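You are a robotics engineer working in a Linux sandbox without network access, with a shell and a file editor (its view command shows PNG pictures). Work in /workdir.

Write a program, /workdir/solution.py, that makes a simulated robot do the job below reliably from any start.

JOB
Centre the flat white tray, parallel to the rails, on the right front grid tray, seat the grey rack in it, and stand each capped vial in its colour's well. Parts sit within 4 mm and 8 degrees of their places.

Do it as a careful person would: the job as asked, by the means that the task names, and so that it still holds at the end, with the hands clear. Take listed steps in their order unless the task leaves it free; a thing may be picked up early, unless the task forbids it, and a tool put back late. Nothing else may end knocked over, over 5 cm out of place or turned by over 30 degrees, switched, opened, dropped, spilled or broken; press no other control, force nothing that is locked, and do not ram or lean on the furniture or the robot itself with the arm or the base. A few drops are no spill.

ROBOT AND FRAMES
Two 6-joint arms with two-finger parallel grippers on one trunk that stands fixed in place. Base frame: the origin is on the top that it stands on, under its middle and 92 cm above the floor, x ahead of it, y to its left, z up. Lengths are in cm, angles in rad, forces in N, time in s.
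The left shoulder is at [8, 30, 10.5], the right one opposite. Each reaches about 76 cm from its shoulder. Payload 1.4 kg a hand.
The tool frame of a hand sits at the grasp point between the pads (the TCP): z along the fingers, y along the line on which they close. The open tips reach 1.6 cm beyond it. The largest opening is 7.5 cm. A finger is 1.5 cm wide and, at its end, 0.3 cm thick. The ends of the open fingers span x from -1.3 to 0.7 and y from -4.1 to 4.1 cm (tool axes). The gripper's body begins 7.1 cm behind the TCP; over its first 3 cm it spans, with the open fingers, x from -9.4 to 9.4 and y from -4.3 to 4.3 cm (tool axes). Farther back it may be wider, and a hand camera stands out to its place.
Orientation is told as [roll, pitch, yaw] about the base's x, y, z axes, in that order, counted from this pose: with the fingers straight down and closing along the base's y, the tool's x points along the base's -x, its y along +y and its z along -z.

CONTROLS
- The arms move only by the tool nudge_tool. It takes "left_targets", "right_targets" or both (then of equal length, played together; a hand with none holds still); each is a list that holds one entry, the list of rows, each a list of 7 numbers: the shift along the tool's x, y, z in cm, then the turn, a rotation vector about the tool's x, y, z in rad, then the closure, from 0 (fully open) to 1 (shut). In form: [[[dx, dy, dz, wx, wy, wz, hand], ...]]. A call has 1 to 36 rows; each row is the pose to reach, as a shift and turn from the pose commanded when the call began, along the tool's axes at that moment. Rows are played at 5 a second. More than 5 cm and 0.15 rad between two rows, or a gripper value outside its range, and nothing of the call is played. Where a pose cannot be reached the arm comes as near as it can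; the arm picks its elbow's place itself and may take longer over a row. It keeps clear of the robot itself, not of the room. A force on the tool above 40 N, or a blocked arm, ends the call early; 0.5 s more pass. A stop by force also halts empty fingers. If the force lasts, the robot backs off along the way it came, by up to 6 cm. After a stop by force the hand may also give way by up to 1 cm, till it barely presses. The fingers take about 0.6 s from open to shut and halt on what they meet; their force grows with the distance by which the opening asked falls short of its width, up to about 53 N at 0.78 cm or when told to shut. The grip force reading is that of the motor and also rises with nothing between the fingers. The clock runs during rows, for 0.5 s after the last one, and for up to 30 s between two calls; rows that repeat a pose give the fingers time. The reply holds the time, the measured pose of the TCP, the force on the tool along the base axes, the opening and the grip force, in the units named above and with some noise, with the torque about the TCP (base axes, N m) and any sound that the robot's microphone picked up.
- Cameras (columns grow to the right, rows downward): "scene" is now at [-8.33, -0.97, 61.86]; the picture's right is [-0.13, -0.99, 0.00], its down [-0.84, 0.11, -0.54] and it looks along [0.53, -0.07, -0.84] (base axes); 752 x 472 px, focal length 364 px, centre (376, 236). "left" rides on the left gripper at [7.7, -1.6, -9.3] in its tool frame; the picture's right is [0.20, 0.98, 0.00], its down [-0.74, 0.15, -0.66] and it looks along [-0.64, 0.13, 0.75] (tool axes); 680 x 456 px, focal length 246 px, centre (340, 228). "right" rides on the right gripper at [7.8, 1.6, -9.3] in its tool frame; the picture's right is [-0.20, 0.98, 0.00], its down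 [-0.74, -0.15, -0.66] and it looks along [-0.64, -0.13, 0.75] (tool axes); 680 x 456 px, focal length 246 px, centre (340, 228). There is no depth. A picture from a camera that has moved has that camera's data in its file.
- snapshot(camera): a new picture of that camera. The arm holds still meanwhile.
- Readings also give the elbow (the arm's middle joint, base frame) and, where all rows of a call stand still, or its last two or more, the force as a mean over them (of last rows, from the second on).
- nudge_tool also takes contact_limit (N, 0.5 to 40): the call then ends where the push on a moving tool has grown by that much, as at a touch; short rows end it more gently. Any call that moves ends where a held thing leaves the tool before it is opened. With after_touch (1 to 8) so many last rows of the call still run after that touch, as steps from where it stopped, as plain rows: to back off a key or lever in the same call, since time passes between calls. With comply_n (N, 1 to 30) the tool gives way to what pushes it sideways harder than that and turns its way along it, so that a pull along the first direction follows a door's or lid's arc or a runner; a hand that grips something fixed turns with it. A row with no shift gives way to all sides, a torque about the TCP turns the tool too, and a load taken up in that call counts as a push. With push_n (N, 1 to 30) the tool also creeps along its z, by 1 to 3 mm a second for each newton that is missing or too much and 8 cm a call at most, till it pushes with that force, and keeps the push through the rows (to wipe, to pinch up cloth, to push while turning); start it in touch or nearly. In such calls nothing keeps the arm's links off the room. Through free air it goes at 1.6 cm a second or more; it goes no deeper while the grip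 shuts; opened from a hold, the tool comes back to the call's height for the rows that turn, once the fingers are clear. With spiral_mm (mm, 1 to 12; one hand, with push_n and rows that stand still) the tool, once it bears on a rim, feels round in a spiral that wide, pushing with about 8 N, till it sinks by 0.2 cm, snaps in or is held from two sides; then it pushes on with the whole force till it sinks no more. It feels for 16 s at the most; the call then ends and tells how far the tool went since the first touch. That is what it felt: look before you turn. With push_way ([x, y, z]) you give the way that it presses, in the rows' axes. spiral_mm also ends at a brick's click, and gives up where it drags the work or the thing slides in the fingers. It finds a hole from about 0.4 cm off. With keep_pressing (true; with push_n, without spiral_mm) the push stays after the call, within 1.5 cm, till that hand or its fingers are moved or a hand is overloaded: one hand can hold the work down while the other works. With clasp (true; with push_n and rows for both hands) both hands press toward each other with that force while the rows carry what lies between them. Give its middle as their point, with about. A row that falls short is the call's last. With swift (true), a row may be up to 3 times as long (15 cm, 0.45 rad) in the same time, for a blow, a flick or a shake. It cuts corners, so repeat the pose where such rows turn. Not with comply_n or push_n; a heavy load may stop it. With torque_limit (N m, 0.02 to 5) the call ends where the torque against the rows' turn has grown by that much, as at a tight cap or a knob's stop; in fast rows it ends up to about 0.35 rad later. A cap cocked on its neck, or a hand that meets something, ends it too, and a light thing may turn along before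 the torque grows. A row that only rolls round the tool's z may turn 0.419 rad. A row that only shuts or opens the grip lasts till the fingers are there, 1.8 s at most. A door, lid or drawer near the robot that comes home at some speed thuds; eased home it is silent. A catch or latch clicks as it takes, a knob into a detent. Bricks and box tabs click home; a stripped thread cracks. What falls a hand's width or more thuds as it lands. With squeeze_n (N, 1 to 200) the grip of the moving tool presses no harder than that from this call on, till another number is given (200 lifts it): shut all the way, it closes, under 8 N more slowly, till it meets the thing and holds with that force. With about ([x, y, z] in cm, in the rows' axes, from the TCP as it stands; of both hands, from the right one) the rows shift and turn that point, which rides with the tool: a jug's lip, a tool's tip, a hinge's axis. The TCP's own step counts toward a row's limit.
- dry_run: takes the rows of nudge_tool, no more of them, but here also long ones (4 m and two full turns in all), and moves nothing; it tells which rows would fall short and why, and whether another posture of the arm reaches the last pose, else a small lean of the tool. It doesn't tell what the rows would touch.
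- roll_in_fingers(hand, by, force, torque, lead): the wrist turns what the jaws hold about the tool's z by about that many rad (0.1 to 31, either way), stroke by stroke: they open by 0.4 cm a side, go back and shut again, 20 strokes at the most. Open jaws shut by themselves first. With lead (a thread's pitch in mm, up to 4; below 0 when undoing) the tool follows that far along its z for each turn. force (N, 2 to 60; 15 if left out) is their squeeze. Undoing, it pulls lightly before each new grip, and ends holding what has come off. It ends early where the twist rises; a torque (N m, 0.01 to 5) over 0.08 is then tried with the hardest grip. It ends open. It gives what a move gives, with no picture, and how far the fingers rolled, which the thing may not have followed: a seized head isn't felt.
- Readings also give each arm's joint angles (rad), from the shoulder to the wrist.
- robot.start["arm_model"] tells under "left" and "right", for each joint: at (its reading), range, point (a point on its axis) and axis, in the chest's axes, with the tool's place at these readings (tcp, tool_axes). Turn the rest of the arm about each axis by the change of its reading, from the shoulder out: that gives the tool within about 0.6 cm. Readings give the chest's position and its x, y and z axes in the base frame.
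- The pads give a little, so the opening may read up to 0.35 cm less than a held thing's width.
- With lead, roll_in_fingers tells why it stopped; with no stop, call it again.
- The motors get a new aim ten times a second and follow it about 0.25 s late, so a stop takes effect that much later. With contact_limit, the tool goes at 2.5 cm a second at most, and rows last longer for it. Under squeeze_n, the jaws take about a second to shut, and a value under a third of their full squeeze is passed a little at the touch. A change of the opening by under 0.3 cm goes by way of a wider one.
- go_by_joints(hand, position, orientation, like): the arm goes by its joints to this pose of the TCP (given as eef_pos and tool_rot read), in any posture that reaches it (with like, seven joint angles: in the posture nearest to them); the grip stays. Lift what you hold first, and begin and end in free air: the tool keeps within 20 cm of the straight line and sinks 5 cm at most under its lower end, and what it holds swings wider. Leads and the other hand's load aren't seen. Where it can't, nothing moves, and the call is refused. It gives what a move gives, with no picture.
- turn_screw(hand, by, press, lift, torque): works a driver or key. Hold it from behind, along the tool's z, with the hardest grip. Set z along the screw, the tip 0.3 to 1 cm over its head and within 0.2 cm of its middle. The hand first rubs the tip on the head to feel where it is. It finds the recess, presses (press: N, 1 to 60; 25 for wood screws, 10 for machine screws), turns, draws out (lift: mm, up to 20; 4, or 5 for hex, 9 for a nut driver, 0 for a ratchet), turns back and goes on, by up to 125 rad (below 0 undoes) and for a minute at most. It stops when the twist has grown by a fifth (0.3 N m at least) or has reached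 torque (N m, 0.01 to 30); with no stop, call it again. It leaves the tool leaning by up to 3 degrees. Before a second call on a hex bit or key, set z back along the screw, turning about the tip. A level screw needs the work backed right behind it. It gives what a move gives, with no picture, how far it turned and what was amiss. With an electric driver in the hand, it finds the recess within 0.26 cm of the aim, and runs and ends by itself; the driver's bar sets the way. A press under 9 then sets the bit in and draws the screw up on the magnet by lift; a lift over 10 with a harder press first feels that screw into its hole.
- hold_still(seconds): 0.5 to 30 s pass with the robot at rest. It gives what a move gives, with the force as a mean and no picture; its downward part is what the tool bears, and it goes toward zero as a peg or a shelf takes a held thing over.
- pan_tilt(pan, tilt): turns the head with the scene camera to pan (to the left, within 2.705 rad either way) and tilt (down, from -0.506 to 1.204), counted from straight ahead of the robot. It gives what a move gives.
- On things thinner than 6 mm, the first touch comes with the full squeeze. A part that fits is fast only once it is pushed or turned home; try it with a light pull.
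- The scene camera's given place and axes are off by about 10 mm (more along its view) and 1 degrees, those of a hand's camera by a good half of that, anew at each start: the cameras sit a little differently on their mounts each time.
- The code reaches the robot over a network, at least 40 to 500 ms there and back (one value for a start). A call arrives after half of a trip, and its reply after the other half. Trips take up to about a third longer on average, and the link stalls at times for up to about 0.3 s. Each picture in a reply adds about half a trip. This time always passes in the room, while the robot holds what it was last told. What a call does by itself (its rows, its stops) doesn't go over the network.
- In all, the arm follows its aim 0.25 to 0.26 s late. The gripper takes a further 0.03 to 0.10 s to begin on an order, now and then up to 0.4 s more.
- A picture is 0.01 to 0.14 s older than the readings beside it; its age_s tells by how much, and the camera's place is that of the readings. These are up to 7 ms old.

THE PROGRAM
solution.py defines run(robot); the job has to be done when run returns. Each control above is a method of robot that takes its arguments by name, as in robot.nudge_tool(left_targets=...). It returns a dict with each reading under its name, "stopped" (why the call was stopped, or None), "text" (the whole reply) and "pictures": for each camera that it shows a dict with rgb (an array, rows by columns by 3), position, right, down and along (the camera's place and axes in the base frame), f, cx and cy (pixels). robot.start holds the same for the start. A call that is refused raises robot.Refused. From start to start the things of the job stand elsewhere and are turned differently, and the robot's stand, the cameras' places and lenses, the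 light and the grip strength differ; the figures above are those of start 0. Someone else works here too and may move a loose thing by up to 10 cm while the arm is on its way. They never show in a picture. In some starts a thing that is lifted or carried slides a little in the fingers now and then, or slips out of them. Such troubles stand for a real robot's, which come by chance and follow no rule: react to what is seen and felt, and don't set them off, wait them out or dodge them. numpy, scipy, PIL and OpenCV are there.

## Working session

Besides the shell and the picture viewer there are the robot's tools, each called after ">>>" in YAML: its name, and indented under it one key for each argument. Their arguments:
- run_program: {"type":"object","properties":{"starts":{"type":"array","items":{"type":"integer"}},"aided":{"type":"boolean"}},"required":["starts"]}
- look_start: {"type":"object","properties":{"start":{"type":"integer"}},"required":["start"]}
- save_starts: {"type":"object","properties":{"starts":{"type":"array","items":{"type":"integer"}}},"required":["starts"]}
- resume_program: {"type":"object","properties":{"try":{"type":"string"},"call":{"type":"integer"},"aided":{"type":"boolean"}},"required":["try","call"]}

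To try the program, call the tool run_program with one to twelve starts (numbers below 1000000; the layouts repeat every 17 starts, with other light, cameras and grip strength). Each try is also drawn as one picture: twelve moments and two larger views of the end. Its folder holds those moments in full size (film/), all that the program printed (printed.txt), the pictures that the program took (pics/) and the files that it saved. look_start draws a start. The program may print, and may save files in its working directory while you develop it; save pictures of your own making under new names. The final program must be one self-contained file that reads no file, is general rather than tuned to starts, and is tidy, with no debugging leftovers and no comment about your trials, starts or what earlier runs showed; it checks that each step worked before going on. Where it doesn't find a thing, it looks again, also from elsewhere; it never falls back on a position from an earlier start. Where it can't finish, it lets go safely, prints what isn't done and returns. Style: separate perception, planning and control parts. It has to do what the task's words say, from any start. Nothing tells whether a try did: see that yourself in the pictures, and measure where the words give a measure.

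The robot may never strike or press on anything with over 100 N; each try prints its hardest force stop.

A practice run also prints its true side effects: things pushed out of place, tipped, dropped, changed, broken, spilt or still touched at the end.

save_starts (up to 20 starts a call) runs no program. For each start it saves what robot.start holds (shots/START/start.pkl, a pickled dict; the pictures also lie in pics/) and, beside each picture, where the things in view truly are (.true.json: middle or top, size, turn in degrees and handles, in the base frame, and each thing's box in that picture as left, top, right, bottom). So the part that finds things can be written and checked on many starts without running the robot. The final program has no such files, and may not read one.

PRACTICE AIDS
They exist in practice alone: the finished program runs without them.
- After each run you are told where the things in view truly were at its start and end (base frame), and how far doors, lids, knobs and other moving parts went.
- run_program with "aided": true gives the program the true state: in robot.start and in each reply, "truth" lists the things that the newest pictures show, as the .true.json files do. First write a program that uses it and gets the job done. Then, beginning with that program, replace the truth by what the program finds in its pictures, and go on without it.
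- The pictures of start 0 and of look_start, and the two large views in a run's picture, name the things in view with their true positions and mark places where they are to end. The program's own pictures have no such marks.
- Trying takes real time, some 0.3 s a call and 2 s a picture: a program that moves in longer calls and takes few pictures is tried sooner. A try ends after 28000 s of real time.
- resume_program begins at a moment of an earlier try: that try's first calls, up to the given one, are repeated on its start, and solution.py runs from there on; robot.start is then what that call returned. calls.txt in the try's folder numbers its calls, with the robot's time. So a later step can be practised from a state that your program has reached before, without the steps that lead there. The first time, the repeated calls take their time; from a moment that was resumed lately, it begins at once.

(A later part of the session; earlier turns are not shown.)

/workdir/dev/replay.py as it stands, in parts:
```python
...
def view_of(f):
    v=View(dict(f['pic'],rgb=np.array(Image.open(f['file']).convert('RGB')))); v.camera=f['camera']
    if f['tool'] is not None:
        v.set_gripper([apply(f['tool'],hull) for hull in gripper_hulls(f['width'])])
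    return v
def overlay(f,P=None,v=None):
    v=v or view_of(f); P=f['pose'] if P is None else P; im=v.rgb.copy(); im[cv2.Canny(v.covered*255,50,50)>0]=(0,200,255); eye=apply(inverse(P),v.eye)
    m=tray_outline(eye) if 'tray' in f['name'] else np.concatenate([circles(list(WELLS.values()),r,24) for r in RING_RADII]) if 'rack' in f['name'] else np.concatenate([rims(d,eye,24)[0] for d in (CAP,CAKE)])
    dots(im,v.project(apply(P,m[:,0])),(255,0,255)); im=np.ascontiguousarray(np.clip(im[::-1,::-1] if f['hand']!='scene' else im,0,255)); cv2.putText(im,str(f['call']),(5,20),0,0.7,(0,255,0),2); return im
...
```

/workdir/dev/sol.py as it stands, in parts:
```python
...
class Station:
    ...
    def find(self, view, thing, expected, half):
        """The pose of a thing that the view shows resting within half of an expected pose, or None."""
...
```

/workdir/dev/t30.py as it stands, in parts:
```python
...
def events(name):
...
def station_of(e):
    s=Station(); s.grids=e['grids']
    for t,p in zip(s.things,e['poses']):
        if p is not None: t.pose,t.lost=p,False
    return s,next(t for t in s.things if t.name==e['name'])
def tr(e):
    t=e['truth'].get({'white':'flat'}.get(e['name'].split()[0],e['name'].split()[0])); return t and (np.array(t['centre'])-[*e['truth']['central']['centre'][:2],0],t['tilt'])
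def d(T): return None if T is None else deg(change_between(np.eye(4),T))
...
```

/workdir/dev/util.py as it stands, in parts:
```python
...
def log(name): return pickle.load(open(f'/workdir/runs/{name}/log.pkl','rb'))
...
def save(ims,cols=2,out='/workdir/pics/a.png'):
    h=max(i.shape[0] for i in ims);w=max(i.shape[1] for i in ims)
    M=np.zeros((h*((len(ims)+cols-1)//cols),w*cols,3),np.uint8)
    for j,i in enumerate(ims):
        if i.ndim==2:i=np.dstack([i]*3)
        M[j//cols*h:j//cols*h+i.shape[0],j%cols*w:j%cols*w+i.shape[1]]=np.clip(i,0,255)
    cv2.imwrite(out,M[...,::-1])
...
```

>>> run_program:
  starts: [45,28,34,38]
  aided: true

```text
start 45: the program ran to its end; ended at 867 s after 614 calls; force stops 0; side effects: none; picture: runs/023_start45/film.png
truly, at the start (base frame, cm): flat white tray middle [41.3, -47.0, 0.9], turned -90.0 degrees; grey sample rack middle [15.9, -39.3, 1.2], turned -85.0 degrees; green-capped vial middle [10.3, -1.8, 2.6], turned -27.0 degrees; red-capped vial middle [19.3, 7.8, 2.6], turned -119.0 degrees; purple-capped vial middle [20.4, 1.3, 2.6], turned -90.0 degrees; yellow-capped vial middle [8.2, -16.3, 2.6], turned -100.0 degrees; blue-capped vial middle [14.6, -7.4, 2.6], turned -111.0 degrees; orange-capped vial middle [17.3, -16.5, 2.6], turned -128.0 degrees; lane stop peg middle [32.0, 30.5, 0.8], slid to 0.0 (shut 0.0, open 2.5); central grid tray middle [41.6, -17.6, 1.4], turned -90.0 degrees; glass vial middle [59.3, 29.6, 1.9], turned 135.0 degrees; glass vial middle [59.3, 26.3, 1.9], turned 172.0 degrees; glass vial middle [59.3, 23.1, 1.9], turned -151.0 degrees; glass vial middle [62.9, 29.6, 1.9], turned -3.0 degrees; glass vial middle [62.9, 26.3, 1.9], turned 34.0 degrees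; glass vial middle [62.9, 23.1, 1.9], turned 71.0 degrees
truly, at the end (base frame, cm): flat white tray middle [41.7, -17.5, 3.7], turned -89.0 degrees; grey sample rack middle [41.7, -17.5, 4.5], turned -89.0 degrees; green-capped vial middle [41.7, -19.8, 6.7], turned -176.0 degrees; red-capped vial middle [41.5, -6.2, 6.7], turned -119.0 degrees; purple-capped vial middle [41.7, -28.8, 6.7], turned -164.0 degrees; yellow-capped vial middle [41.6, -15.3, 6.7], turned 160.0 degrees; blue-capped vial middle [41.7, -24.3, 6.7], turned 160.0 degrees; orange-capped vial middle [41.6, -10.8, 6.7], turned -142.0 degrees; infeed switch middle [12.8, -67.5, 7.1], turned to 0.0 degrees (shut 0.0, open 60.0); main switch middle [20.2, -67.5, 7.1], turned to 60.0 degrees (shut 0.0, open 60.0); outfeed switch middle [12.8, -76.0, 7.1], turned to 0.0 degrees (shut 0.0, open 60.0); fill button middle [20.2, -76.0, 6.8], slid to -0.0 (shut 0.0, open 0.4); lane stop peg middle [32.0, 30.5, 0.8], slid to 0.0 (shut 0.0, open 2.5); rubber stopper middle [-0.6, -64.1, 0.9], turned -90.0 degrees; rubber stopper middle [0.2, -66.7, 0.9], turned -90.0 degrees; steel dish middle [-2.0, -66.0, 0.9], turned -90.0 degrees
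truly, parts that move: lane stop peg slides from 0 (shut) to 25 (open) mm: 0 at the start, 0 to 0 on the way, 0 at the end; infeed switch turns from 0 (shut) to 60 (open) degrees: 0 at the start, 0 to 0 on the way, 0 at the end; main switch turns from 0 (shut) to 60 (open) degrees: 60 at the start, 60 to 60 on the way, 60 at the end; outfeed switch turns from 0 (shut) to 60 (open) degrees: 0 at the start, 0 to 0 on the way, 0 at the end; fill button slides from 0 (shut) to 4 (open) mm: -0 at the start, -0 to -0 on the way, -0 at the end; reset button slides from 0 (shut) to 4 (open) mm: -0 at the start, -0 to -0 on the way, -0 at the end

start 28: the program ran to its end; ended at 980 s after 763 calls; force stops 0; side effects: none; picture: runs/023_start28/film.png
truly, at the start (base frame, cm): flat white tray middle [41.3, -47.0, 0.9], turned -90.0 degrees; grey sample rack middle [15.9, -39.3, 1.2], turned -85.0 degrees; green-capped vial middle [10.3, -1.8, 2.6], turned -27.0 degrees; red-capped vial middle [19.3, 7.8, 2.6], turned -119.0 degrees; purple-capped vial middle [20.4, 1.3, 2.6], turned -90.0 degrees; yellow-capped vial middle [8.2, -16.3, 2.6], turned -100.0 degrees; blue-capped vial middle [14.6, -7.4, 2.6], turned -111.0 degrees; orange-capped vial middle [17.3, -16.5, 2.6], turned -128.0 degrees; lane stop peg middle [32.0, 30.5, 0.8], slid to 0.0 (shut 0.0, open 2.5); central grid tray middle [41.6, -17.6, 1.4], turned -90.0 degrees; glass vial middle [59.3, 29.6, 1.9], turned 135.0 degrees; glass vial middle [59.3, 26.3, 1.9], turned 172.0 degrees; glass vial middle [59.3, 23.1, 1.9], turned -151.0 degrees; glass vial middle [62.9, 29.6, 1.9], turned -3.0 degrees; glass vial middle [62.9, 26.3, 1.9], turned 34.0 degrees; glass vial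 middle [62.9, 23.1, 1.9], turned 71.0 degrees
truly, at the end (base frame, cm): flat white tray middle [41.7, -17.6, 3.7], turned -90.0 degrees; grey sample rack middle [41.6, -17.5, 4.5], turned -90.0 degrees; green-capped vial middle [41.5, -19.8, 6.7], turned -27.0 degrees; red-capped vial middle [41.4, -6.3, 6.7], turned -89.0 degrees; purple-capped vial middle [41.6, -28.7, 6.7], turned -164.0 degrees; yellow-capped vial middle [41.5, -15.4, 6.7], turned 6.0 degrees; blue-capped vial middle [41.6, -24.2, 6.7], turned 160.0 degrees; orange-capped vial middle [41.6, -10.9, 6.7], turned 173.0 degrees; infeed switch middle [12.8, -67.5, 7.1], turned to 0.0 degrees (shut 0.0, open 60.0); main switch middle [20.2, -67.5, 7.1], turned to 60.0 degrees (shut 0.0, open 60.0); central grid tray middle [41.7, -17.6, 1.4], turned -90.0 degrees; outfeed switch middle [12.8, -76.0, 7.1], turned to 0.0 degrees (shut 0.0, open 60.0); fill button middle [20.2, -76.0, 6.8], slid to -0.0 (shut 0.0, open 0.4); rubber stopper middle [-0.6, -64.1, 0.9], turned -90.0 degrees; rubber stopper middle [0.2, -66.7, 0.9], turned -90.0 degrees; steel dish middle [-2.0, -66.0, 0.9], turned -90.0 degrees
truly, parts that move: lane stop peg slides from 0 (shut) to 25 (open) mm: 0 at the start, 0 to 0 on the way, 0 at the end; infeed switch turns from 0 (shut) to 60 (open) degrees: 0 at the start, 0 to 0 on the way, 0 at the end; main switch turns from 0 (shut) to 60 (open) degrees: 60 at the start, 60 to 60 on the way, 60 at the end; outfeed switch turns from 0 (shut) to 60 (open) degrees: 0 at the start, 0 to 0 on the way, 0 at the end; fill button slides from 0 (shut) to 4 (open) mm: -0 at the start, -0 to -0 on the way, -0 at the end
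150 Setback: it was lost from sight
402 Setback: the right arm would meet the robot's own body
572 Setback: the right arm would meet the robot's own body
648 Setback: it cannot be put down as it is held
Traceback (most recent call last):
  File "solution.py", line 1626, in measuring_view
    view = self.overview(np.concatenate([apply(thing.goal(), thing.corners()) for thing in things]))
  File "solution.py", line 1581, in overview
    return arm.look()
           ~~~~~~~~^^
  File "solution.py", line 1324, in look
    return self.set_in_station(View(self.robot.snapshot(camera=self.hand)["pictures"][self.hand]), self.joints)
                                    ~~~~~~~~~~~~~~~~~~~^^^^^^^^^^^^^^^^^^
  File "solution.py", line 1847, in call
    if len(self.calls) > 1800 or time.time() - self.t0 > 2400: raise RuntimeError("dev guard")
                                                               ^^^^^^^^^^^^^^^^^^^^^^^^^^^^^^^
RuntimeError: dev guard

start 34: the program ran to its end; ended at 975 s after 433 calls; force stops 0; side effects: none; picture: runs/023_start34/film.png
truly, at the start (base frame, cm): flat white tray middle [46.3, -37.0, 0.9], turned -90.0 degrees; grey sample rack middle [19.5, -27.0, 1.2], turned -86.0 degrees; green-capped vial middle [23.3, 28.3, 2.6], turned -56.0 degrees; red-capped vial middle [17.8, 19.5, 2.6], turned -103.0 degrees; purple-capped vial middle [19.9, 11.8, 2.6], turned -72.0 degrees; yellow-capped vial middle [25.8, 19.5, 2.6], turned -112.0 degrees; blue-capped vial middle [22.7, 4.0, 2.6], turned -70.0 degrees; orange-capped vial middle [21.3, -7.4, 2.6], turned -57.0 degrees; lane stop peg middle [37.0, 40.5, 0.8], slid to 0.0 (shut 0.0, open 2.5); left grid tray middle [46.6, 14.6, 1.4], turned -90.0 degrees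; central grid tray middle [46.6, -7.6, 1.4], turned -90.0 degrees; glass vial middle [64.3, 33.1, 1.9], turned -151.0 degrees; glass vial middle [64.3, 36.3, 1.9], turned 172.0 degrees; glass vial middle [64.3, 39.6, 1.9], turned 135.0 degrees; glass vial middle [67.9, 33.1, 1.9], turned 71.0 degrees; glass vial middle [67.9, 36.3, 1.9], turned 34.0 degrees
truly, at the end (base frame, cm): flat white tray middle [46.6, -7.6, 3.7], turned -90.0 degrees; grey sample rack middle [42.6, -29.6, -9.3], turned -48.0 degrees; green-capped vial middle [23.3, 28.3, 2.6], turned -56.0 degrees; red-capped vial middle [17.8, 19.5, 2.6], turned -103.0 degrees; purple-capped vial middle [19.9, 11.8, 2.6], turned -72.0 degrees; yellow-capped vial middle [25.8, 19.5, 2.6], turned -112.0 degrees; blue-capped vial middle [22.7, 4.0, 2.6], turned -70.0 degrees; orange-capped vial middle [21.3, -7.4, 2.6], turned -57.0 degrees; infeed switch middle [17.8, -57.5, 7.1], turned to 0.0 degrees (shut 0.0, open 60.0); outfeed switch middle [17.8, -66.0, 7.1], turned to 0.0 degrees (shut 0.0, open 60.0); main switch middle [25.2, -57.5, 7.1], turned to 60.0 degrees (shut 0.0, open 60.0); fill button middle [25.2, -66.0, 6.8], slid to -0.0 (shut 0.0, open 0.4); rubber stopper middle [5.2, -56.7, 0.9], turned -90.0 degrees; turntable switch middle [17.8, -74.4, 7.1], turned to 0.0 degrees (shut 0.0, open 60.0); glass vial middle [6.0, -67.0, 2.4], turned -102.0 degrees; rubber stopper middle [4.4, -54.1, 0.9], turned -90.0 degrees
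truly, parts that move: lane stop peg slides from 0 (shut) to 25 (open) mm: 0 at the start, 0 to 0 on the way, 0 at the end; main switch turns from 0 (shut) to 60 (open) degrees: 60 at the start, 60 to 60 on the way, 60 at the end; infeed switch turns from 0 (shut) to 60 (open) degrees: 0 at the start, 0 to 0 on the way, 0 at the end; outfeed switch turns from 0 (shut) to 60 (open) degrees: 0 at the start, 0 to 0 on the way, 0 at the end; fill button slides from 0 (shut) to 4 (open) mm: -0 at the start, -0 to -0 on the way, -0 at the end; turntable switch turns from 0 (shut) to 60 (open) degrees: 0 at the start, 0 to 0 on the way, 0 at the end; reset button slides from 0 (shut) to 4 (open) mm: -0 at the start, -0 to -0 on the way, -0 at the end
137 Setback: the right arm did not get there: stopped in row 22 (right hand): the held thing left the tool; the commanded pose is now the measured one
284 Setback: the right arm did not get there: stopped in row 22 (right hand): the held thing left the tool; the commanded pose is now the measured one
336 Setback: the grey rack is nowhere to be seen
382 Setback: the grey rack is nowhere to be seen
427 Setback: the grey rack is nowhere to be seen
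433 Not done: the grey rack is not in its place.
433 Not done: the red vial is not in its place.
433 Not done: the orange vial is not in its place.
433 Not done: the yellow vial is not in its place.
433 Not done: the green vial is not in its place.
433 Not done: the blue vial is not in its place.
433 Not done: the purple vial is not in its place.

start 38: the program ran to its end; ended at 824 s after 508 calls; force stops 0; side effects: none; picture: runs/023_start38/film.png
truly, at the start (base frame, cm): flat white tray middle [46.3, -32.0, 0.9], turned -90.0 degrees; grey sample rack middle [21.9, -24.0, 1.2], turned -87.0 degrees; green-capped vial middle [13.6, 17.7, 2.6], turned 117.0 degrees; red-capped vial middle [21.3, 27.3, 2.6], turned -74.0 degrees; purple-capped vial middle [25.2, 19.2, 2.6], turned -129.0 degrees; yellow-capped vial middle [16.3, 3.2, 2.6], turned 160.0 degrees; blue-capped vial middle [15.1, -5.0, 2.6], turned -89.0 degrees; orange-capped vial middle [25.6, 2.2, 2.6], turned -136.0 degrees; left grid tray middle [46.6, 19.6, 1.4], turned -90.0 degrees; lane stop peg middle [37.0, 45.5, 0.8], slid to 0.0 (shut 0.0, open 2.5); main switch middle [25.2, -52.5, 7.1], turned to 60.0 degrees (shut 0.0, open 60.0); glass vial middle [64.3, 38.1, 1.9], turned -151.0 degrees; glass vial middle [64.3, 41.3, 1.9], turned 172.0 degrees; central grid tray middle [46.6, -2.6, 1.4], turned -90.0 degrees; glass vial middle [67.9, 38.1, 1.9], turned 71.0 degrees; glass vial middle [67.9, 41.3, 1.9], turned 34.0 degrees
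truly, at the end (base frame, cm): flat white tray middle [46.8, -2.5, 3.7], turned -90.0 degrees; grey sample rack middle [46.7, -2.4, 4.5], turned -90.0 degrees; green-capped vial middle [46.8, -4.7, 6.7], turned 162.0 degrees; red-capped vial middle [46.6, 8.9, 6.7], turned -32.0 degrees; purple-capped vial middle [46.9, -13.7, 6.7], turned -113.0 degrees; yellow-capped vial middle [46.8, -0.2, 6.7], turned 161.0 degrees; blue-capped vial middle [46.8, -9.2, 6.7], turned -43.0 degrees; orange-capped vial middle [46.7, 4.3, 6.7], turned -91.0 degrees; outfeed switch middle [17.8, -61.0, 7.1], turned to 0.0 degrees (shut 0.0, open 60.0); infeed switch middle [17.8, -52.5, 7.1], turned to 0.0 degrees (shut 0.0, open 60.0); turntable switch middle [17.8, -69.4, 7.1], turned to 0.0 degrees (shut 0.0, open 60.0); fill button middle [25.2, -61.0, 6.8], slid to -0.0 (shut 0.0, open 0.4); main switch middle [25.2, -52.5, 7.1], turned to 60.0 degrees (shut 0.0, open 60.0); reset button middle [25.2, -69.4, 6.8], slid to -0.0 (shut 0.0, open 0.4); glass vial middle [6.0, -62.0, 2.4], turned -102.0 degrees; glass vial middle [4.0, -68.0, 2.4], turned -65.0 degrees
truly, parts that move: lane stop peg slides from 0 (shut) to 25 (open) mm: 0 at the start, 0 to 0 on the way, 0 at the end; main switch turns from 0 (shut) to 60 (open) degrees: 60 at the start, 60 to 60 on the way, 60 at the end; infeed switch turns from 0 (shut) to 60 (open) degrees: 0 at the start, 0 to 0 on the way, 0 at the end; fill button slides from 0 (shut) to 4 (open) mm: -0 at the start, -0 to -0 on the way, -0 at the end; outfeed switch turns from 0 (shut) to 60 (open) degrees: 0 at the start, 0 to 0 on the way, 0 at the end; turntable switch turns from 0 (shut) to 60 (open) degrees: 0 at the start, 0 to 0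 on the way, 0 at the end; reset button slides from 0 (shut) to 4 (open) mm: -0 at the start, -0 to -0 on the way, -0 at the end; light switch turns from 0 (shut) to 60 (open) degrees: 60 at the start, 60 to 60 on the way, 60 at the end
170 Setback: things had moved when the hand came
```

```bash
cd /workdir; awk '$1>=110 && $1<=290' runs/023_start34/trace.txt | grep -vE "fit grid|reach" | cut -c1-140
```

```text
111 pick right white tray 90/0 [-3.67 0. ] 0.0 1.3 ====
115 locate True white [ -0.51 -29.82 0.1 0.06 0.04 0.01] (167, 0.88) T [ -0.3 -29.4] z0.9 f0.0 y0 t0
120 track True white [ -0.58 -29.82 0.11 -0.22 -0.03 -0.06] (150, 0.86) T [ -0.3 -29.4] z0.9 f0.0 y0 t0
124 lower True [-0.04 0. 0.19] z 2.16 [-1.7, -0.9, -0.3]
125 track True white [ -0.57 -29.82 0.13 -0.21 -0.24 -0.08] (104, 0.79) T [ -0.3 -29.4] z0.9 f0.0 y0 t0
126 grasp 2.09
127 follow_held white [ -0.63 -29.86 0.02 -0.3 1.54 -0.59] (68, 0.61) T [ -0.5 -29.4] z0.9 f0.0 y0 t0
134 follow_held white [ -0.91 -29.76 2.7 0.08 2.35 -0.68] (77, 0.69) T [ -0.8 -29.2] z3.5 f2.4 y0 t1
137 !!!! Setback: the right arm did not get there: stopped in row 22 (right hand): the held thing left the tool; the commanded pose is now t
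140 search white tray
146 pick right white tray 91/0 [-3.67 0. ] 0.0 1.6 ====
149 locate True white [ 0.76 -0.25 2.89 -0.01 0.01 0.78] (158, 0.84) T [1. 0.1] z3.7 f2.8 y1 t0
152 track True white [ 0.8 -0.25 2.95 -0.07 -0.03 0.65] (144, 0.83) T [1. 0.1] z3.7 f2.8 y1 t0
156 lower True [0.11 0.06 0.02] z 4.99 [3.0, 1.5, 1.0]
157 track True white [ 0.85 -0.25 2.93 -0.07 -0.14 0.61] (98, 0.84) T [1. 0.1] z3.7 f2.8 y1 t0
158 grasp 2.13
159 follow_held white [ 0.9 -0.23 2.84 -0.05 1.27 0.28] (65, 0.61) T [0.9 0.1] z3.7 f2.8 y1 t0
166 follow_held white [ 0.7 -0.21 5.64 0.12 2.06 0.06] (68, 0.64) T [0.7 0.2] z6.5 f5.5 y0 t1
170 follow_held white [ 0.06 0.06 5.07 0.04 0.2 -0.02] (70, 0.65) T [0.1 0.4] z5.9 f4.9 y0 t1
170 carry 91/0
171 follow_held white [ 0.06 0.06 5.07 0.04 0.21 -0.02] (70, 0.65) T [0.1 0.4] z5.9 f4.9 y0 t1
174 follow_held white [-0.06 -0.17 3.24 -0.22 0.51 -0.11] (71, 0.67) T [-0.2 0.2] z4.1 f3.1 y0 t1
188 lower True [0.18 0.14 0.24] z 4.95 [0.4, 0.5, -2.3]
194 lower True [0.22 0.03 0.25] z 4.75 [1.8, 1.9, 3.2]
202 locate True white [ 0.27 0.05 2.74 0.06 -0.52 0.22] (345, 0.97) T [0.2 0.1] z3.7 f2.8 y0 t0
202 judge white tray False
203 pick right white tray 90/0 [-3.67 0. ] 0.0 1.7 ====
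206 locate True white [-0.07 -0.37 2.7 -0.06 0.22 0.21] (157, 0.84) T [0.2 0.1] z3.7 f2.8 y0 t0
211 track True white [ 0.02 -0.37 2.92 0.02 0.13 0.04] (135, 0.83) T [0.2 0.1] z3.7 f2.8 y0 t0
215 lower True [-0.12 0.02 -0.01] z 4.98 [1.4, 1.6, 2.4]
216 track True white [ 0.04 -0.37 2.95 0.07 0.06 0.08] (97, 0.82) T [0.2 0.1] z3.7 f2.8 y0 t0
217 grasp 2.1
218 follow_held white [ 0.02 -0.19 2.82 -0.39 2.1 -0.97] (60, 0.57) T [0. 0.1] z3.7 f2.8 y0 t0
225 follow_held white [-0.02 -0.09 5.29 -0.21 3.27 -0.48] (72, 0.67) T [0. 0.2] z6.1 f5.1 y0 t1
229 follow_held white [-0.11 -0.09 5.13 -0. 0.34 -0.06] (71, 0.66) T [-0.2 0.2] z6.0 f4.9 y0 t2
229 carry 91/0
230 follow_held white [-0.11 -0.09 5.13 -0.03 0.39 -0.05] (72, 0.67) T [-0.2 0.2] z6.0 f4.9 y0 t2
233 follow_held white [-0.08 0.07 3.33 0.13 -0. 0.05] (72, 0.67) T [-0.1 0.2] z4.1 f3.0 y0 t2
239 lower True [ 0. -0.06 0.14] z 4.9 [-1.9, -0.9, -1.7]
245 lower True [ 0.01 -0.03 0.32] z 4.7 [2.2, 0.4, 1.2]
252 locate True white [-0.08 -0.01 2.74 -0. -0.49 0.26] (346, 0.97) T [-0.1 0. ] z3.7 f2.8 y0 t0
252 judge white tray True
253 allows NOT may_take <genexpr>
254 allows NOT may_take <genexpr>
255 allows NOT may_take <genexpr>
256 allows NOT may_take <genexpr>
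257 allows NOT may_take <genexpr>
258 allows NOT may_take <genexpr>
259 allows NOT may_take <genexpr>
260 allows NOT may_take <genexpr>
262 pick right grey rack 94/-20 [-0. -0.27] -0.7000000000000002 1.8 ====
266 locate True grey [-27.36 -19.57 0.08 0.15 0.06 4.24] (248, 1.0) T [-27.2 -19.4] z1.2 f0.0 y4 t0
269 track True grey [-27.38 -19.55 0.04 0.26 0.25 4.5 ] (263, 1.0) T [-27.2 -19.4] z1.2 f0.0 y4 t0
273 lower True [ 0.05 -0.08 -0.01] z 2.78 [0.5, -0.4, 0.8]
274 track True grey [-27.29 -19.59 0.09 0.29 0.24 4.3 ] (269, 0.98) T [-27.2 -19.4] z1.2 f0.0 y4 t0
275 grasp 4.7
276 follow_held grey [-26.76 -19.51 0.11 0.31 -0.01 4.25] (264, 0.96) T [-26.7 -19.4] z1.3 f0.0 y4 t0
281 follow_held grey [-26.94 -19.59 2.62 0.21 0.51 4.57] (266, 0.96) T [-26.8 -19.4] z3.8 f2.6 y5 t0
284 !!!! Setback: the right arm did not get there: stopped in row 22 (right hand): the held thing left the tool; the commanded pose is now t
287 search grey rack
```

View /workdir/runs/023_start34/film.png

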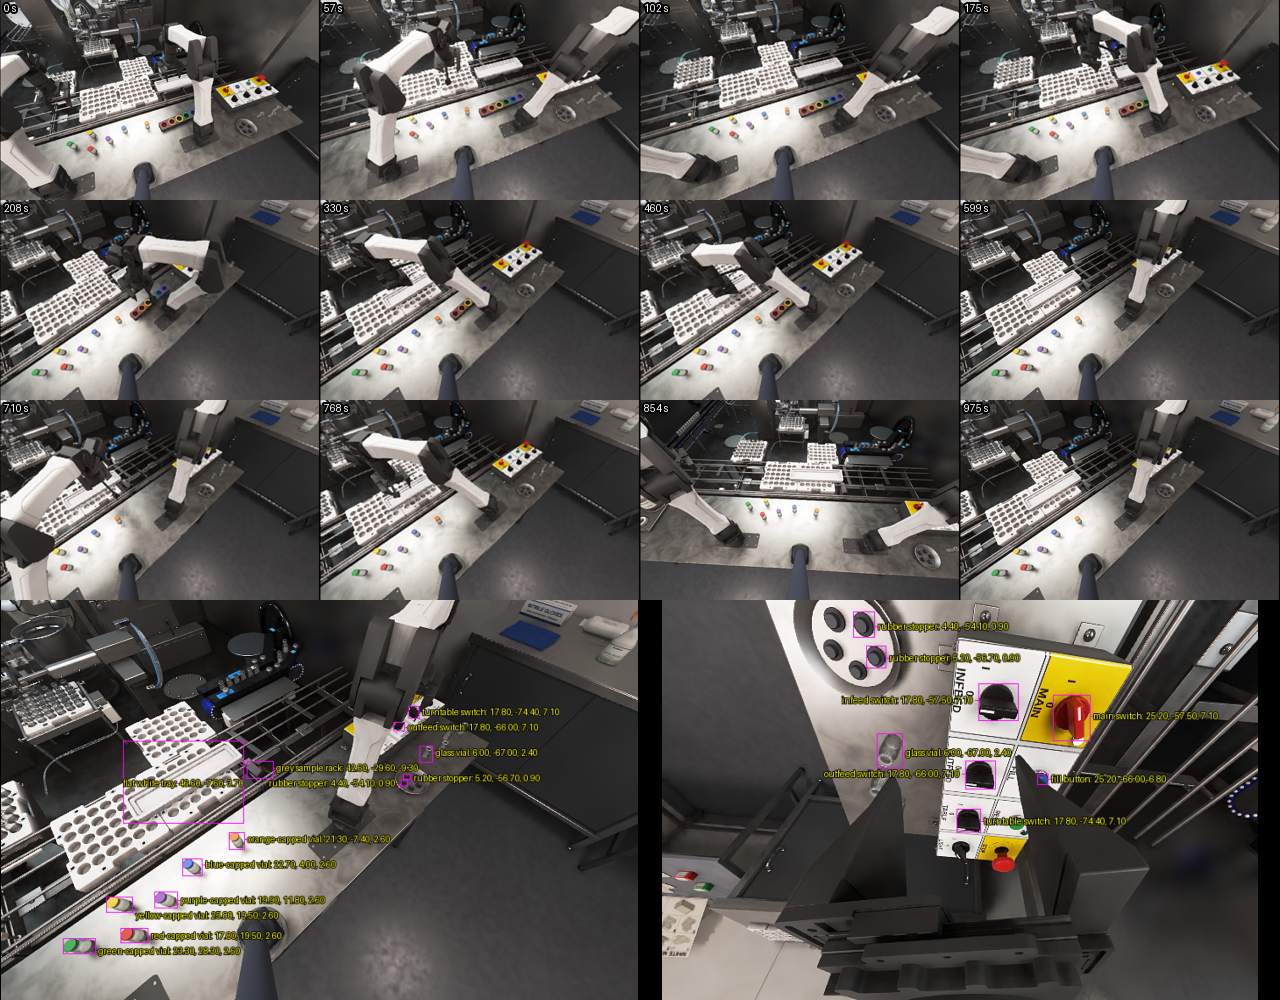

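```bash
cd /workdir; for r in 021_start{28,34,35,36} 023_start{45,28,34,38}; do echo $r $(stat -c %y runs/$r/solution.py runs/$r/trace.txt runs/$r/film.png $(ls runs/$r/pics/*.png | sed -n '4p;$p') | cut -c12-19); done; awk '$1>=120 && $1<=165 || $1>=385 && $1<=410 || $1>=555' runs/023_start28/trace.txt | grep -vE "fit grid|track True grey" | cut -c1-140 | awk '{k=$2 $3 $4 $5; if (k==p) next; p=k; print}' | head -120
```

```text
021_start28 18:11:08 18:38:54 00:00:00 00:00:00 00:00:00
021_start34 18:10:50 18:34:12 00:00:00 00:00:00 00:00:00
021_start35 18:10:48 18:29:00 00:00:00 00:00:00 00:00:00
021_start36 18:11:07 18:31:28 00:00:00 00:00:00 00:00:00
023_start45 02:53:47 03:29:42 00:00:00 00:00:00 00:00:00
023_start28 02:53:45 03:33:42 00:00:00 00:00:00 00:00:00
023_start34 02:53:47 03:26:52 00:00:00 00:00:00 00:00:00
023_start38 02:53:46 03:26:27 00:00:00 00:00:00 00:00:00
120 reach 0.15 [ 0.1 0.03 -0.06]
121 follow_held white [ 0.1 0.03 3.35 -0.02 0.12 -0.03] (75, 0.61) T [ 0.2 -0.2] z4.3 f3.3 y0 t1
125 reach 0.08 [0.03 0.05 0.07]
127 lower True [-0.06 -0.11 0.04] z 4.85 [0.5, -0.5, -2.8]
129 lower True [-0.03 -0.07 0.23] z 4.65 [-0.4, 0.7, -2.0]
137 locate True white [-0.03 -0.32 2.68 0.07 -0.16 0.04] (332, 0.94) T [-0.1 -0.3] z3.7 f2.8 y0 t0
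137 judge white tray False
139 pick right white tray 90/0 [3.67 0. ] 0.0 1.7 ====
142 locate True white [ 0.14 -1.2 3.15 -0.06 -10.13 0.15] (116, 0.72) T [-0.1 -0.3] z3.7 f2.8 y0 t0
144 reach 0.12 [0.04 0.07 0.07]
145 track True white [ 0.03 -1.2 2.89 -0.04 -10.3 -0.11] (62, 0.43) T [-0.1 -0.3] z3.7 f2.8 y0 t0
149 lower True [-0.08 -0.08 0.07] z 5.57 [0.8, 0.8, 0.8]
150 track False white [ 0.03 -1.2 2.89 -0.04 -10.3 -0.11] (62, 0.43) T [-0.1 -0.3] z3.7 f2.8 y0 t0
150 !!!! Setback: it was lost from sight
153 search white tray
157 pick right white tray -90/0 [3.67 0. ] 0.0 1.8 ====
160 locate True white [-0.05 -0.28 2.73 -0.16 -0.23 0.04] (146, 0.74) T [-0.1 -0.3] z3.7 f2.8 y0 t0
162 reach 0.12 [-0. -0.01 0.14]
163 track True white [-0. -0.28 2.71 -0.1 -0.24 0.16] (137, 0.76) T [-0.1 -0.3] z3.7 f2.8 y0 t0
385 allows NOT follow reach
399 reach 0.12 [-0.26 -0.05 0.22]
400 track True yellow [-33.38 1.37 -0. 0.11 -0.39 -0. ] (77, 0.9) T [-33.5 1.3] z2.6 f0.0 y-10 t0
401 allows NOT follow lower
402 !!!! Setback: the right arm would meet the robot's own body
405 search yellow vial
409 locate True yellow [-33.31 1.32 0.05 0.06 -0.47 -0. ] (70, 0.83) T [-33.5 1.3] z2.6 f0.0 y-10 t0
555 pick right yellow vial -15/-10 [-0.13 0.04] 1.0 1.1 ====
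558 locate True yellow [-33.35 1.31 0.06 0.11 -0.66 -0. ] (80, 0.92) T [-33.5 1.3] z2.6 f0.0 y-10 t0
559 allows NOT follow reach
569 reach 0.12 [-0.08 -0.03 0.3 ]
570 track True yellow [-33.32 1.35 0.02 0.12 -0.86 -0. ] (83, 0.91) T [-33.5 1.3] z2.6 f0.0 y-10 t0
571 allows NOT follow lower
572 !!!! Setback: the right arm would meet the robot's own body
575 search yellow vial
579 locate True yellow [-33.26 1.33 0.08 0.1 -0.83 -0. ] (72, 0.86) T [-33.5 1.3] z2.6 f0.0 y-10 t0
580 allows NOT may_take <genexpr>
629 pick left yellow vial -120/-39 [0.26 0.45] 0.0 5.4 ====
633 locate True yellow [-33.46 1.14 -0.02 -0.34 -0.32 0. ] (72, 0.77) T [-33.5 1.3] z2.6 f0.0 y-10 t0
635 reach 0.12 [-0.06 -0.08 0.19]
636 track True yellow [-33.49 1.1 -0.03 -0.61 0.1 -0.01] (85, 0.9) T [-33.5 1.3] z2.6 f0.0 y-10 t0
640 lower True [ 0.08 0.03 -0.08] z 3.7 [-0.3, 0.6, 0.5]
641 track True yellow [-33.29 1.15 0.02 -0.92 0.33 -0.01] (62, 0.66) T [-33.5 1.3] z2.6 f0.0 y-10 t0
642 grasp 2.26
643 follow_held yellow [-33.37 1.16 0.01 -1.53 0.69 -0.01] (52, 0.69) T [-33.5 1.4] z2.6 f0.0 y-10 t0
647 reach 0.3 [ 0.04 -0.02 0.08]
648 follow_held yellow [-33.33 1.11 3.09 -2.14 0.83 0.08] (51, 0.68) T [-33.3 1.4] z5.7 f3.1 y-10 t0
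648 !!!! Setback: it cannot be put down as it is held
650 set_down [-33.29 1.15 0.02 -0.92 0.33 -0.01] ----
654 follow_held yellow [-33.28 1.08 2.26 -0.97 0.67 0.03] (58, 0.77) T [-33.3 1.3] z4.9 f2.2 y-10 t1
654 carry -120/-39
656 reach 0.2 [-0.1 0.09 0.1 ]
657 follow_held yellow [-33.38 1.23 0.92 -1.2 0.35 -0.06] (58, 0.77) T [-33.4 1.4] z3.6 f0.9 y-10 t1
659 lower True [-0.03 -0.04 0.19] z 3.44 [0.2, 0.3, 0.7]
666 search yellow vial
672 allows NOT may_take <genexpr>
711 pick left yellow vial -120/-40 [0.26 0.45] 0.0 5.4 ====
715 locate True yellow [-33.34 1.15 -0.03 -0.42 0.26 -0. ] (86, 0.91) T [-33.3 1.3] z2.6 f0.0 y-10 t0
717 reach 0.12 [-0.04 0.06 0.03]
718 track True yellow [-33.36 1.12 -0.01 -0.81 0.39 0. ] (88, 0.94) T [-33.3 1.3] z2.6 f0.0 y-10 t0
722 lower True [-0.02 0.05 -0.03] z 3.72 [0.2, 0.3, 1.0]
723 track True yellow [-33.41 1. -0.03 -1.14 0.61 0. ] (63, 0.67) T [-33.3 1.3] z2.6 f0.0 y-10 t0
724 grasp 2.28
725 follow_held yellow [-33.47 1.02 -0.03 -1.35 0.73 0. ] (60, 0.8) T [-33.4 1.3] z2.6 f0.0 y-10 t0
729 reach 0.3 [-0.02 0.06 -0.3 ]
730 follow_held yellow [-33.49 1.09 2.66 -1.39 0.68 0.21] (52, 0.69) T [-33.4 1.4] z5.3 f2.7 y-10 t0
735 follow_held yellow [ -0.31 2.3 8.09 -0.75 0.55 105.1 ] (51, 0.68) T [-0.6 2.4] z10.7 f8.1 y95 t2
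735 carry -15/-39
736 follow_held yellow [ -0.32 2.31 8.09 -0.78 0.54 105.1 ] (51, 0.68) T [-0.6 2.4] z10.7 f8.1 y95 t2
748 reach 0.15 [ 0.13 -0.12 0.49]
749 follow_held yellow [ 0.08 2.08 6.83 -1.29 -0.01 105.47] (53, 0.71) T [-0.2 2.2] z9.5 f6.8 y96 t1
751 reach 0.08 [0.01 0.01 0.13]
753 lower True [ 0.16 -0.09 -0.53] z 8.55 [2.6, -5.4, 1.9]
755 lower True [ 0.21 -0.1 0.16] z 7.65 [-0.9, 2.8, -1.0]
760 locate True yellow [ 0.13 2.35 4.14 -1. -0.63 105.67] (49, 0.92) T [-0.2 2.2] z6.7 f4.1 y96 t0
760 judge yellow vial True
```

```bash
cd /workdir/dev; grep -A14 "pick.*yellow" ../runs/023_start45/trace.txt | cut -c1-130 | head -16; cat > t56.py <<'E'
from util import *
st,calls=log('023_start28')
for i in (400,401,570,571):
    n,kw,r=calls[i]; print(i+1,n,r['text'][:330])
for i in (398,568): print(calls[i][2]['right_eef_pos'],calls[i][2]['right_joint angles'])
E
python t56.py; cat > t57.py <<'E'
from t30 import *
e=[e for e in events(sys.argv[1]) if e['call']==int(sys.argv[2]) and e['kind']=='find' and sys.argv[3] in e['name']][0]
s,t=station_of(e); v=view_of(e); F=[]
of=type(t).fit
def fit(self,view,b,bodies):
    r=of(self,view,b,bodies); print(d(b.pose),'->',d(r.pose),r.agreeing,round(r.share,2)); F.append(r.pose); return r
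type(t).fit=fit
r=s.find(v,t,*e['args']); print(tr(e))
save([overlay(e,P,v) for P in (F[0],r)])
E
python t57.py 023_start28 142 tray | tr -s ' '
```

```text
430 pick right yellow vial 30/0 [0. 0.] 1.0 0.7 ====
434 locate True yellow [-33.46 1.3 -0.06 0.02 -0.05 -0. ] (71, 0.84) T [-33.5 1.3] z2.6 f0.0 y-10 t0
436 reach 0.12 [-0.03 0.1 -0.05]
437 track True yellow [-33.41 1.29 -0.12 0.01 -0.03 -0. ] (73, 0.84) T [-33.5 1.3] z2.6 f0.0 y-10 t0
438 allows NOT follow lower
441 allows NOT follow lower
443 lower True [0.09 0.13 0.21] z 3.53 [-0.7, 1.0, 1.4]
444 track True yellow [-33.29 1.28 -0.14 0.05 -0.07 -0. ] (82, 0.87) T [-33.5 1.3] z2.6 f0.0 y-10 t0
445 grasp 2.36
446 follow_held yellow [-33.86 2.23 -0.14 0.26 -0.42 -0. ] (45, 0.59) T [-34. 2.2] z2.6 f0.0 y-5 t0
450 reach 0.3 [ 0.08 -0.1 -0.42]
451 follow_held yellow [-33.9 2.03 2.55 -0.47 0.11 0.29] (47, 0.61) T [-33.8 2.1] z5.2 f2.6 y-5 t0
456 follow_held yellow [ 0.08 2.24 8.54 1.71 1.25 -104.48] (60, 0.76) T [0.1 2.1] z11.1 f8.5 y250 t1
456 carry -75/0
457 follow_held yellow [ 0.08 2.24 8.54 1.69 1.19 -104.48] (62, 0.78) T [0.1 2.1] z11.1 f8.5 y250 t1
401 dry_run right hand would fall short: row 3, 4, 5, 6, 7, 8, 9 (row 3: the arm would meet the robot's body; short by 0.9 cm and 0.017 rad; no clear posture reaches the last pose from here)
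402 dry_run right hand would fall short: row 3, 4, 5, 6, 7, 8, 9 (row 3: the arm would meet the robot's body; short by 0.4 cm and 0.0 rad; no clear posture reaches the last pose from here)
571 dry_run right hand would fall short: row 3, 4, 5, 6, 7, 8, 9 (row 3: the arm would meet the robot's body; short by 1.0 cm and 0.017 rad; no clear posture reaches the last pose from here)
572 dry_run right hand would fall short: row 3, 4, 5, 6, 7, 8, 9 (row 3: the arm would meet the robot's body; short by 0.4 cm and 0.0 rad; no clear posture reaches the last pose from here)
[8.35, -16.0, 7.8] [1.1, -0.445, 0.0, 2.36, 1.243, 1.559, 1.15]
[8.83, -16.0, 7.92] [1.269, -0.522, 0.0, 2.368, 1.292, 1.744, 1.59]
end
[-0.03 -0.32 2.68 0.07 -0.16 0.04] -> [-0.03 -0.2 2.62 0.05 -0.22 0.05] 81 0.63
[-0.03 -0.32 2.68 0.07 -0.16 0.04] -> [-0.03 -0.2 2.62 0.05 -0.22 0.05] 81 0.63
[13.52 26.58 0. 0. 0. 0. ] -> [13.59 26.58 0. 0. 0. -0.28] 11 0.34
[13.52 25.38 0. 0. 0. 0. ] -> [13.51 25.38 0.01 -0.02 -0.02 -0.45] 10 0.25
[13.52 27.78 0. 0. 0. 0. ] -> [13.56 27.78 0. -0. 0. 0.5 ] 12 0.43
[13.52 25.33 0. 0. 0. 0. ] -> [13.49 25.33 -0. 0. -0. -0.77] 8 0.2
[13.52 24.13 0. 0. 0. 0. ] -> [13.56 24.13 0. 0. 0. -0.42] 11 0.22
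[13.52 26.53 0. 0. 0. 0. ] -> [13.59 26.53 0. 0. 0. -0.34] 10 0.3
[14.14 25.37 0. 0. 0. -3. ] -> [13.61 25.37 -0. -0.02 -0. 0.35] 13 0.32
[14.07 24.17 0. 0. 0. -3. ] -> [13.49 24.18 -0. -0.01 -0. -1.13] 13 0.27
[14.2 26.57 0. 0. 0. -3. ] -> [13.61 26.57 -0. -0.01 -0. -0.43] 11 0.34
[13.96 26.88 0. 0. 0. -3. ] -> [13.51 26.89 -0. -0.01 -0. -1.51] 10 0.32
[13.9 25.68 0. 0. 0. -3. ] -> [13.61 25.69 -0. -0.01 -0. -0.39] 11 0.28
[14.03 28.08 0. 0. 0. -3. ] -> [13.63 28.08 -0. -0.01 -0. -0.53] 11 0.42
[-0.03 -0.32 2.68 0.07 -0.16 0.04] -> [ 0.1 -0.89 2.97 -0.12 -7.77 0.2 ] 109 0.68
[ 0.5 -0.32 2.76 0.07 -17.35 0.03] -> [ 0.14 -1.2 3.15 -0.06 -10.13 0.15] 116 0.72
[-0.56 -0.32 2.76 0.06 17.03 0.05] -> [-0.25 -0.57 3.28 -0.27 8.39 -0.03] 46 0.63
[13.52 26.58 0. 0. 0. 0. ] -> [13.58 26.58 0.02 0.12 0.06 -0.31] 11 0.34
[ 14.05 26.58 0.08 0. -17.19 0. ] -> [ 14.33 26.58 0.18 -0.02 -17.16 0.1 ] 11 0.32
[12.99 26.58 0.08 0. 17.19 0. ] -> [12.49 26.59 -0.11 0.16 16.33 -0.31] 9 0.32
[13.52 25.38 0. 0. 0. 0. ] -> [13.51 25.38 -0. 0.1 -0.01 -0.28] 6 0.15
[ 14.05 25.38 0.08 0. -17.19 0. ] -> [ 14.38 25.37 0.2 -0.02 -17.16 0.1 ] 12 0.29
[12.99 25.38 0.08 0. 17.19 0. ] -> [11.51 25.31 -0.78 -2.74 30.13 -1.92] 19 0.32
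[13.52 27.78 0. 0. 0. 0. ] -> [13.56 27.77 0.02 -0.17 0.04 0.46] 13 0.46
[ 14.05 27.78 0.08 0. -17.19 0. ] -> [ 14.38 27.77 0.19 0.03 -17.17 -0.15] 12 0.41
[12.99 27.78 0.08 0. 17.19 0. ] -> [12.52 27.78 -0.11 -0.01 16.36 0.03] 12 0.5
[13.52 25.33 0. 0. 0. 0. ] -> [13.39 25.34 -0.04 0.38 -0.11 -1.19] 12 0.3
[ 14.05 25.33 0.08 0. -17.19 0. ] -> [ 14.39 25.32 0.2 -0.02 -17.16 0.06] 14 0.33
[12.99 25.33 0.08 0. 17.19 0. ] -> [11.58 25.24 -0.76 -3.16 29.2 -1.48] 16 0.27
[13.52 24.13 0. 0. 0. 0. ] -> [13.62 23.49 -0.57 5.06 -0.71 0.47] 14 0.23
[ 14.05 24.13 0.08 0. -17.19 0. ] -> [ 14.6 23.36 -0.36 4.76 -17.28 1.12] 13 0.23
[12.99 24.13 0.08 0. 17.19 0. ] -> [11.74 23.33 -1.33 0.18 30.47 0.52] 27 0.3
[13.52 26.53 0. 0. 0. 0. ] -> [13.59 26.53 0.02 0.13 0.06 -0.38] 9 0.28
[ 14.05 26.53 0.08 0. -17.19 0. ] -> [ 14.31 26.53 0.17 0.01 -17.17 0.01] 10 0.29
[12.99 26.53 0.08 0. 17.19 0. ] -> [12.47 26.53 -0.12 -0.01 16.29 0.01] 9 0.31
[14.14 25.37 0. 0. 0. -3. ] -> [13.82 24.52 -0.9 5.26 -0.86 0.7 ] 9 0.16
[ 14.67 25.34 0.08 -0.45 -17.18 -2.98] -> [ 14.35 25.35 -0.02 -0.78 -17.18 -0.97] 8 0.19
[13.6 25.4 0.08 0.45 17.18 -2.98] -> [12.68 25.34 -0.2 -1.36 14.76 -0.74] 13 0.35
[14.07 24.17 0. 0. 0. -3. ] -> [13.87 23.48 -0.7 4.31 -1.34 0.88] 11 0.18
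[ 14.6 24.14 0.08 -0.45 -17.18 -2.98] -> [ 14.59 23.57 -0.43 3.18 -18.16 0.04] 14 0.23
[13.54 24.2 0.08 0.45 17.18 -2.98] -> [11.89 24.12 -1.08 3.64 27.89 2.22] 15 0.29
[14.2 26.57 0. 0. 0. -3. ] -> [13.7 26.55 -0.18 -0.82 -0.44 -0.66] 13 0.39
[ 14.73 26.54 0.08 -0.45 -17.18 -2.98] -> [ 14.42 26.54 -0.03 -0.99 -17.2 -0.21] 15 0.43
[13.67 26.6 0.08 0.45 17.18 -2.98] -> [12.66 26.55 -0.3 -0.8 15.51 -0.56] 11 0.38
[13.96 26.88 0. 0. 0. -3. ] -> [13.57 26.88 -0.13 -0.41 -0.33 -1.69] 11 0.34
[ 14.5 26.85 0.08 -0.45 -17.18 -2.98] -> [ 14.4 26.85 0.05 -0.95 -17.17 -0.38] 11 0.32
[13.43 26.91 0.08 0.45 17.18 -2.98] -> [12.57 26.85 -0.26 -0.94 15.71 -0.35] 12 0.41
[13.9 25.68 0. 0. 0. -3. ] -> [13.86 24.68 -0.95 6.41 -1. 0.94] 12 0.22
[ 14.43 25.66 0.08 -0.45 -17.18 -2.98] -> [ 14.39 25.65 0.07 -0.95 -17.17 -0.43] 13 0.33
[13.37 25.71 0.08 0.45 17.18 -2.98] -> [12.53 25.68 -0.23 -0.52 15.81 -1.06] 13 0.37
[14.03 28.08 0. 0. 0. -3. ] -> [13.68 28.06 -0.12 -0.82 -0.3 -0.63] 12 0.46
[ 14.56 28.05 0.08 -0.45 -17.18 -2.98] -> [ 14.42 28.05 0.03 -1.03 -17.18 -0.06] 16 0.55
[13.5 28.11 0.08 0.45 17.18 -2.98] -> [12.64 28.05 -0.26 -0.9 15.72 -0.42] 12 0.52
(array([-0.1, -0.3, 3.7]), 0)
```

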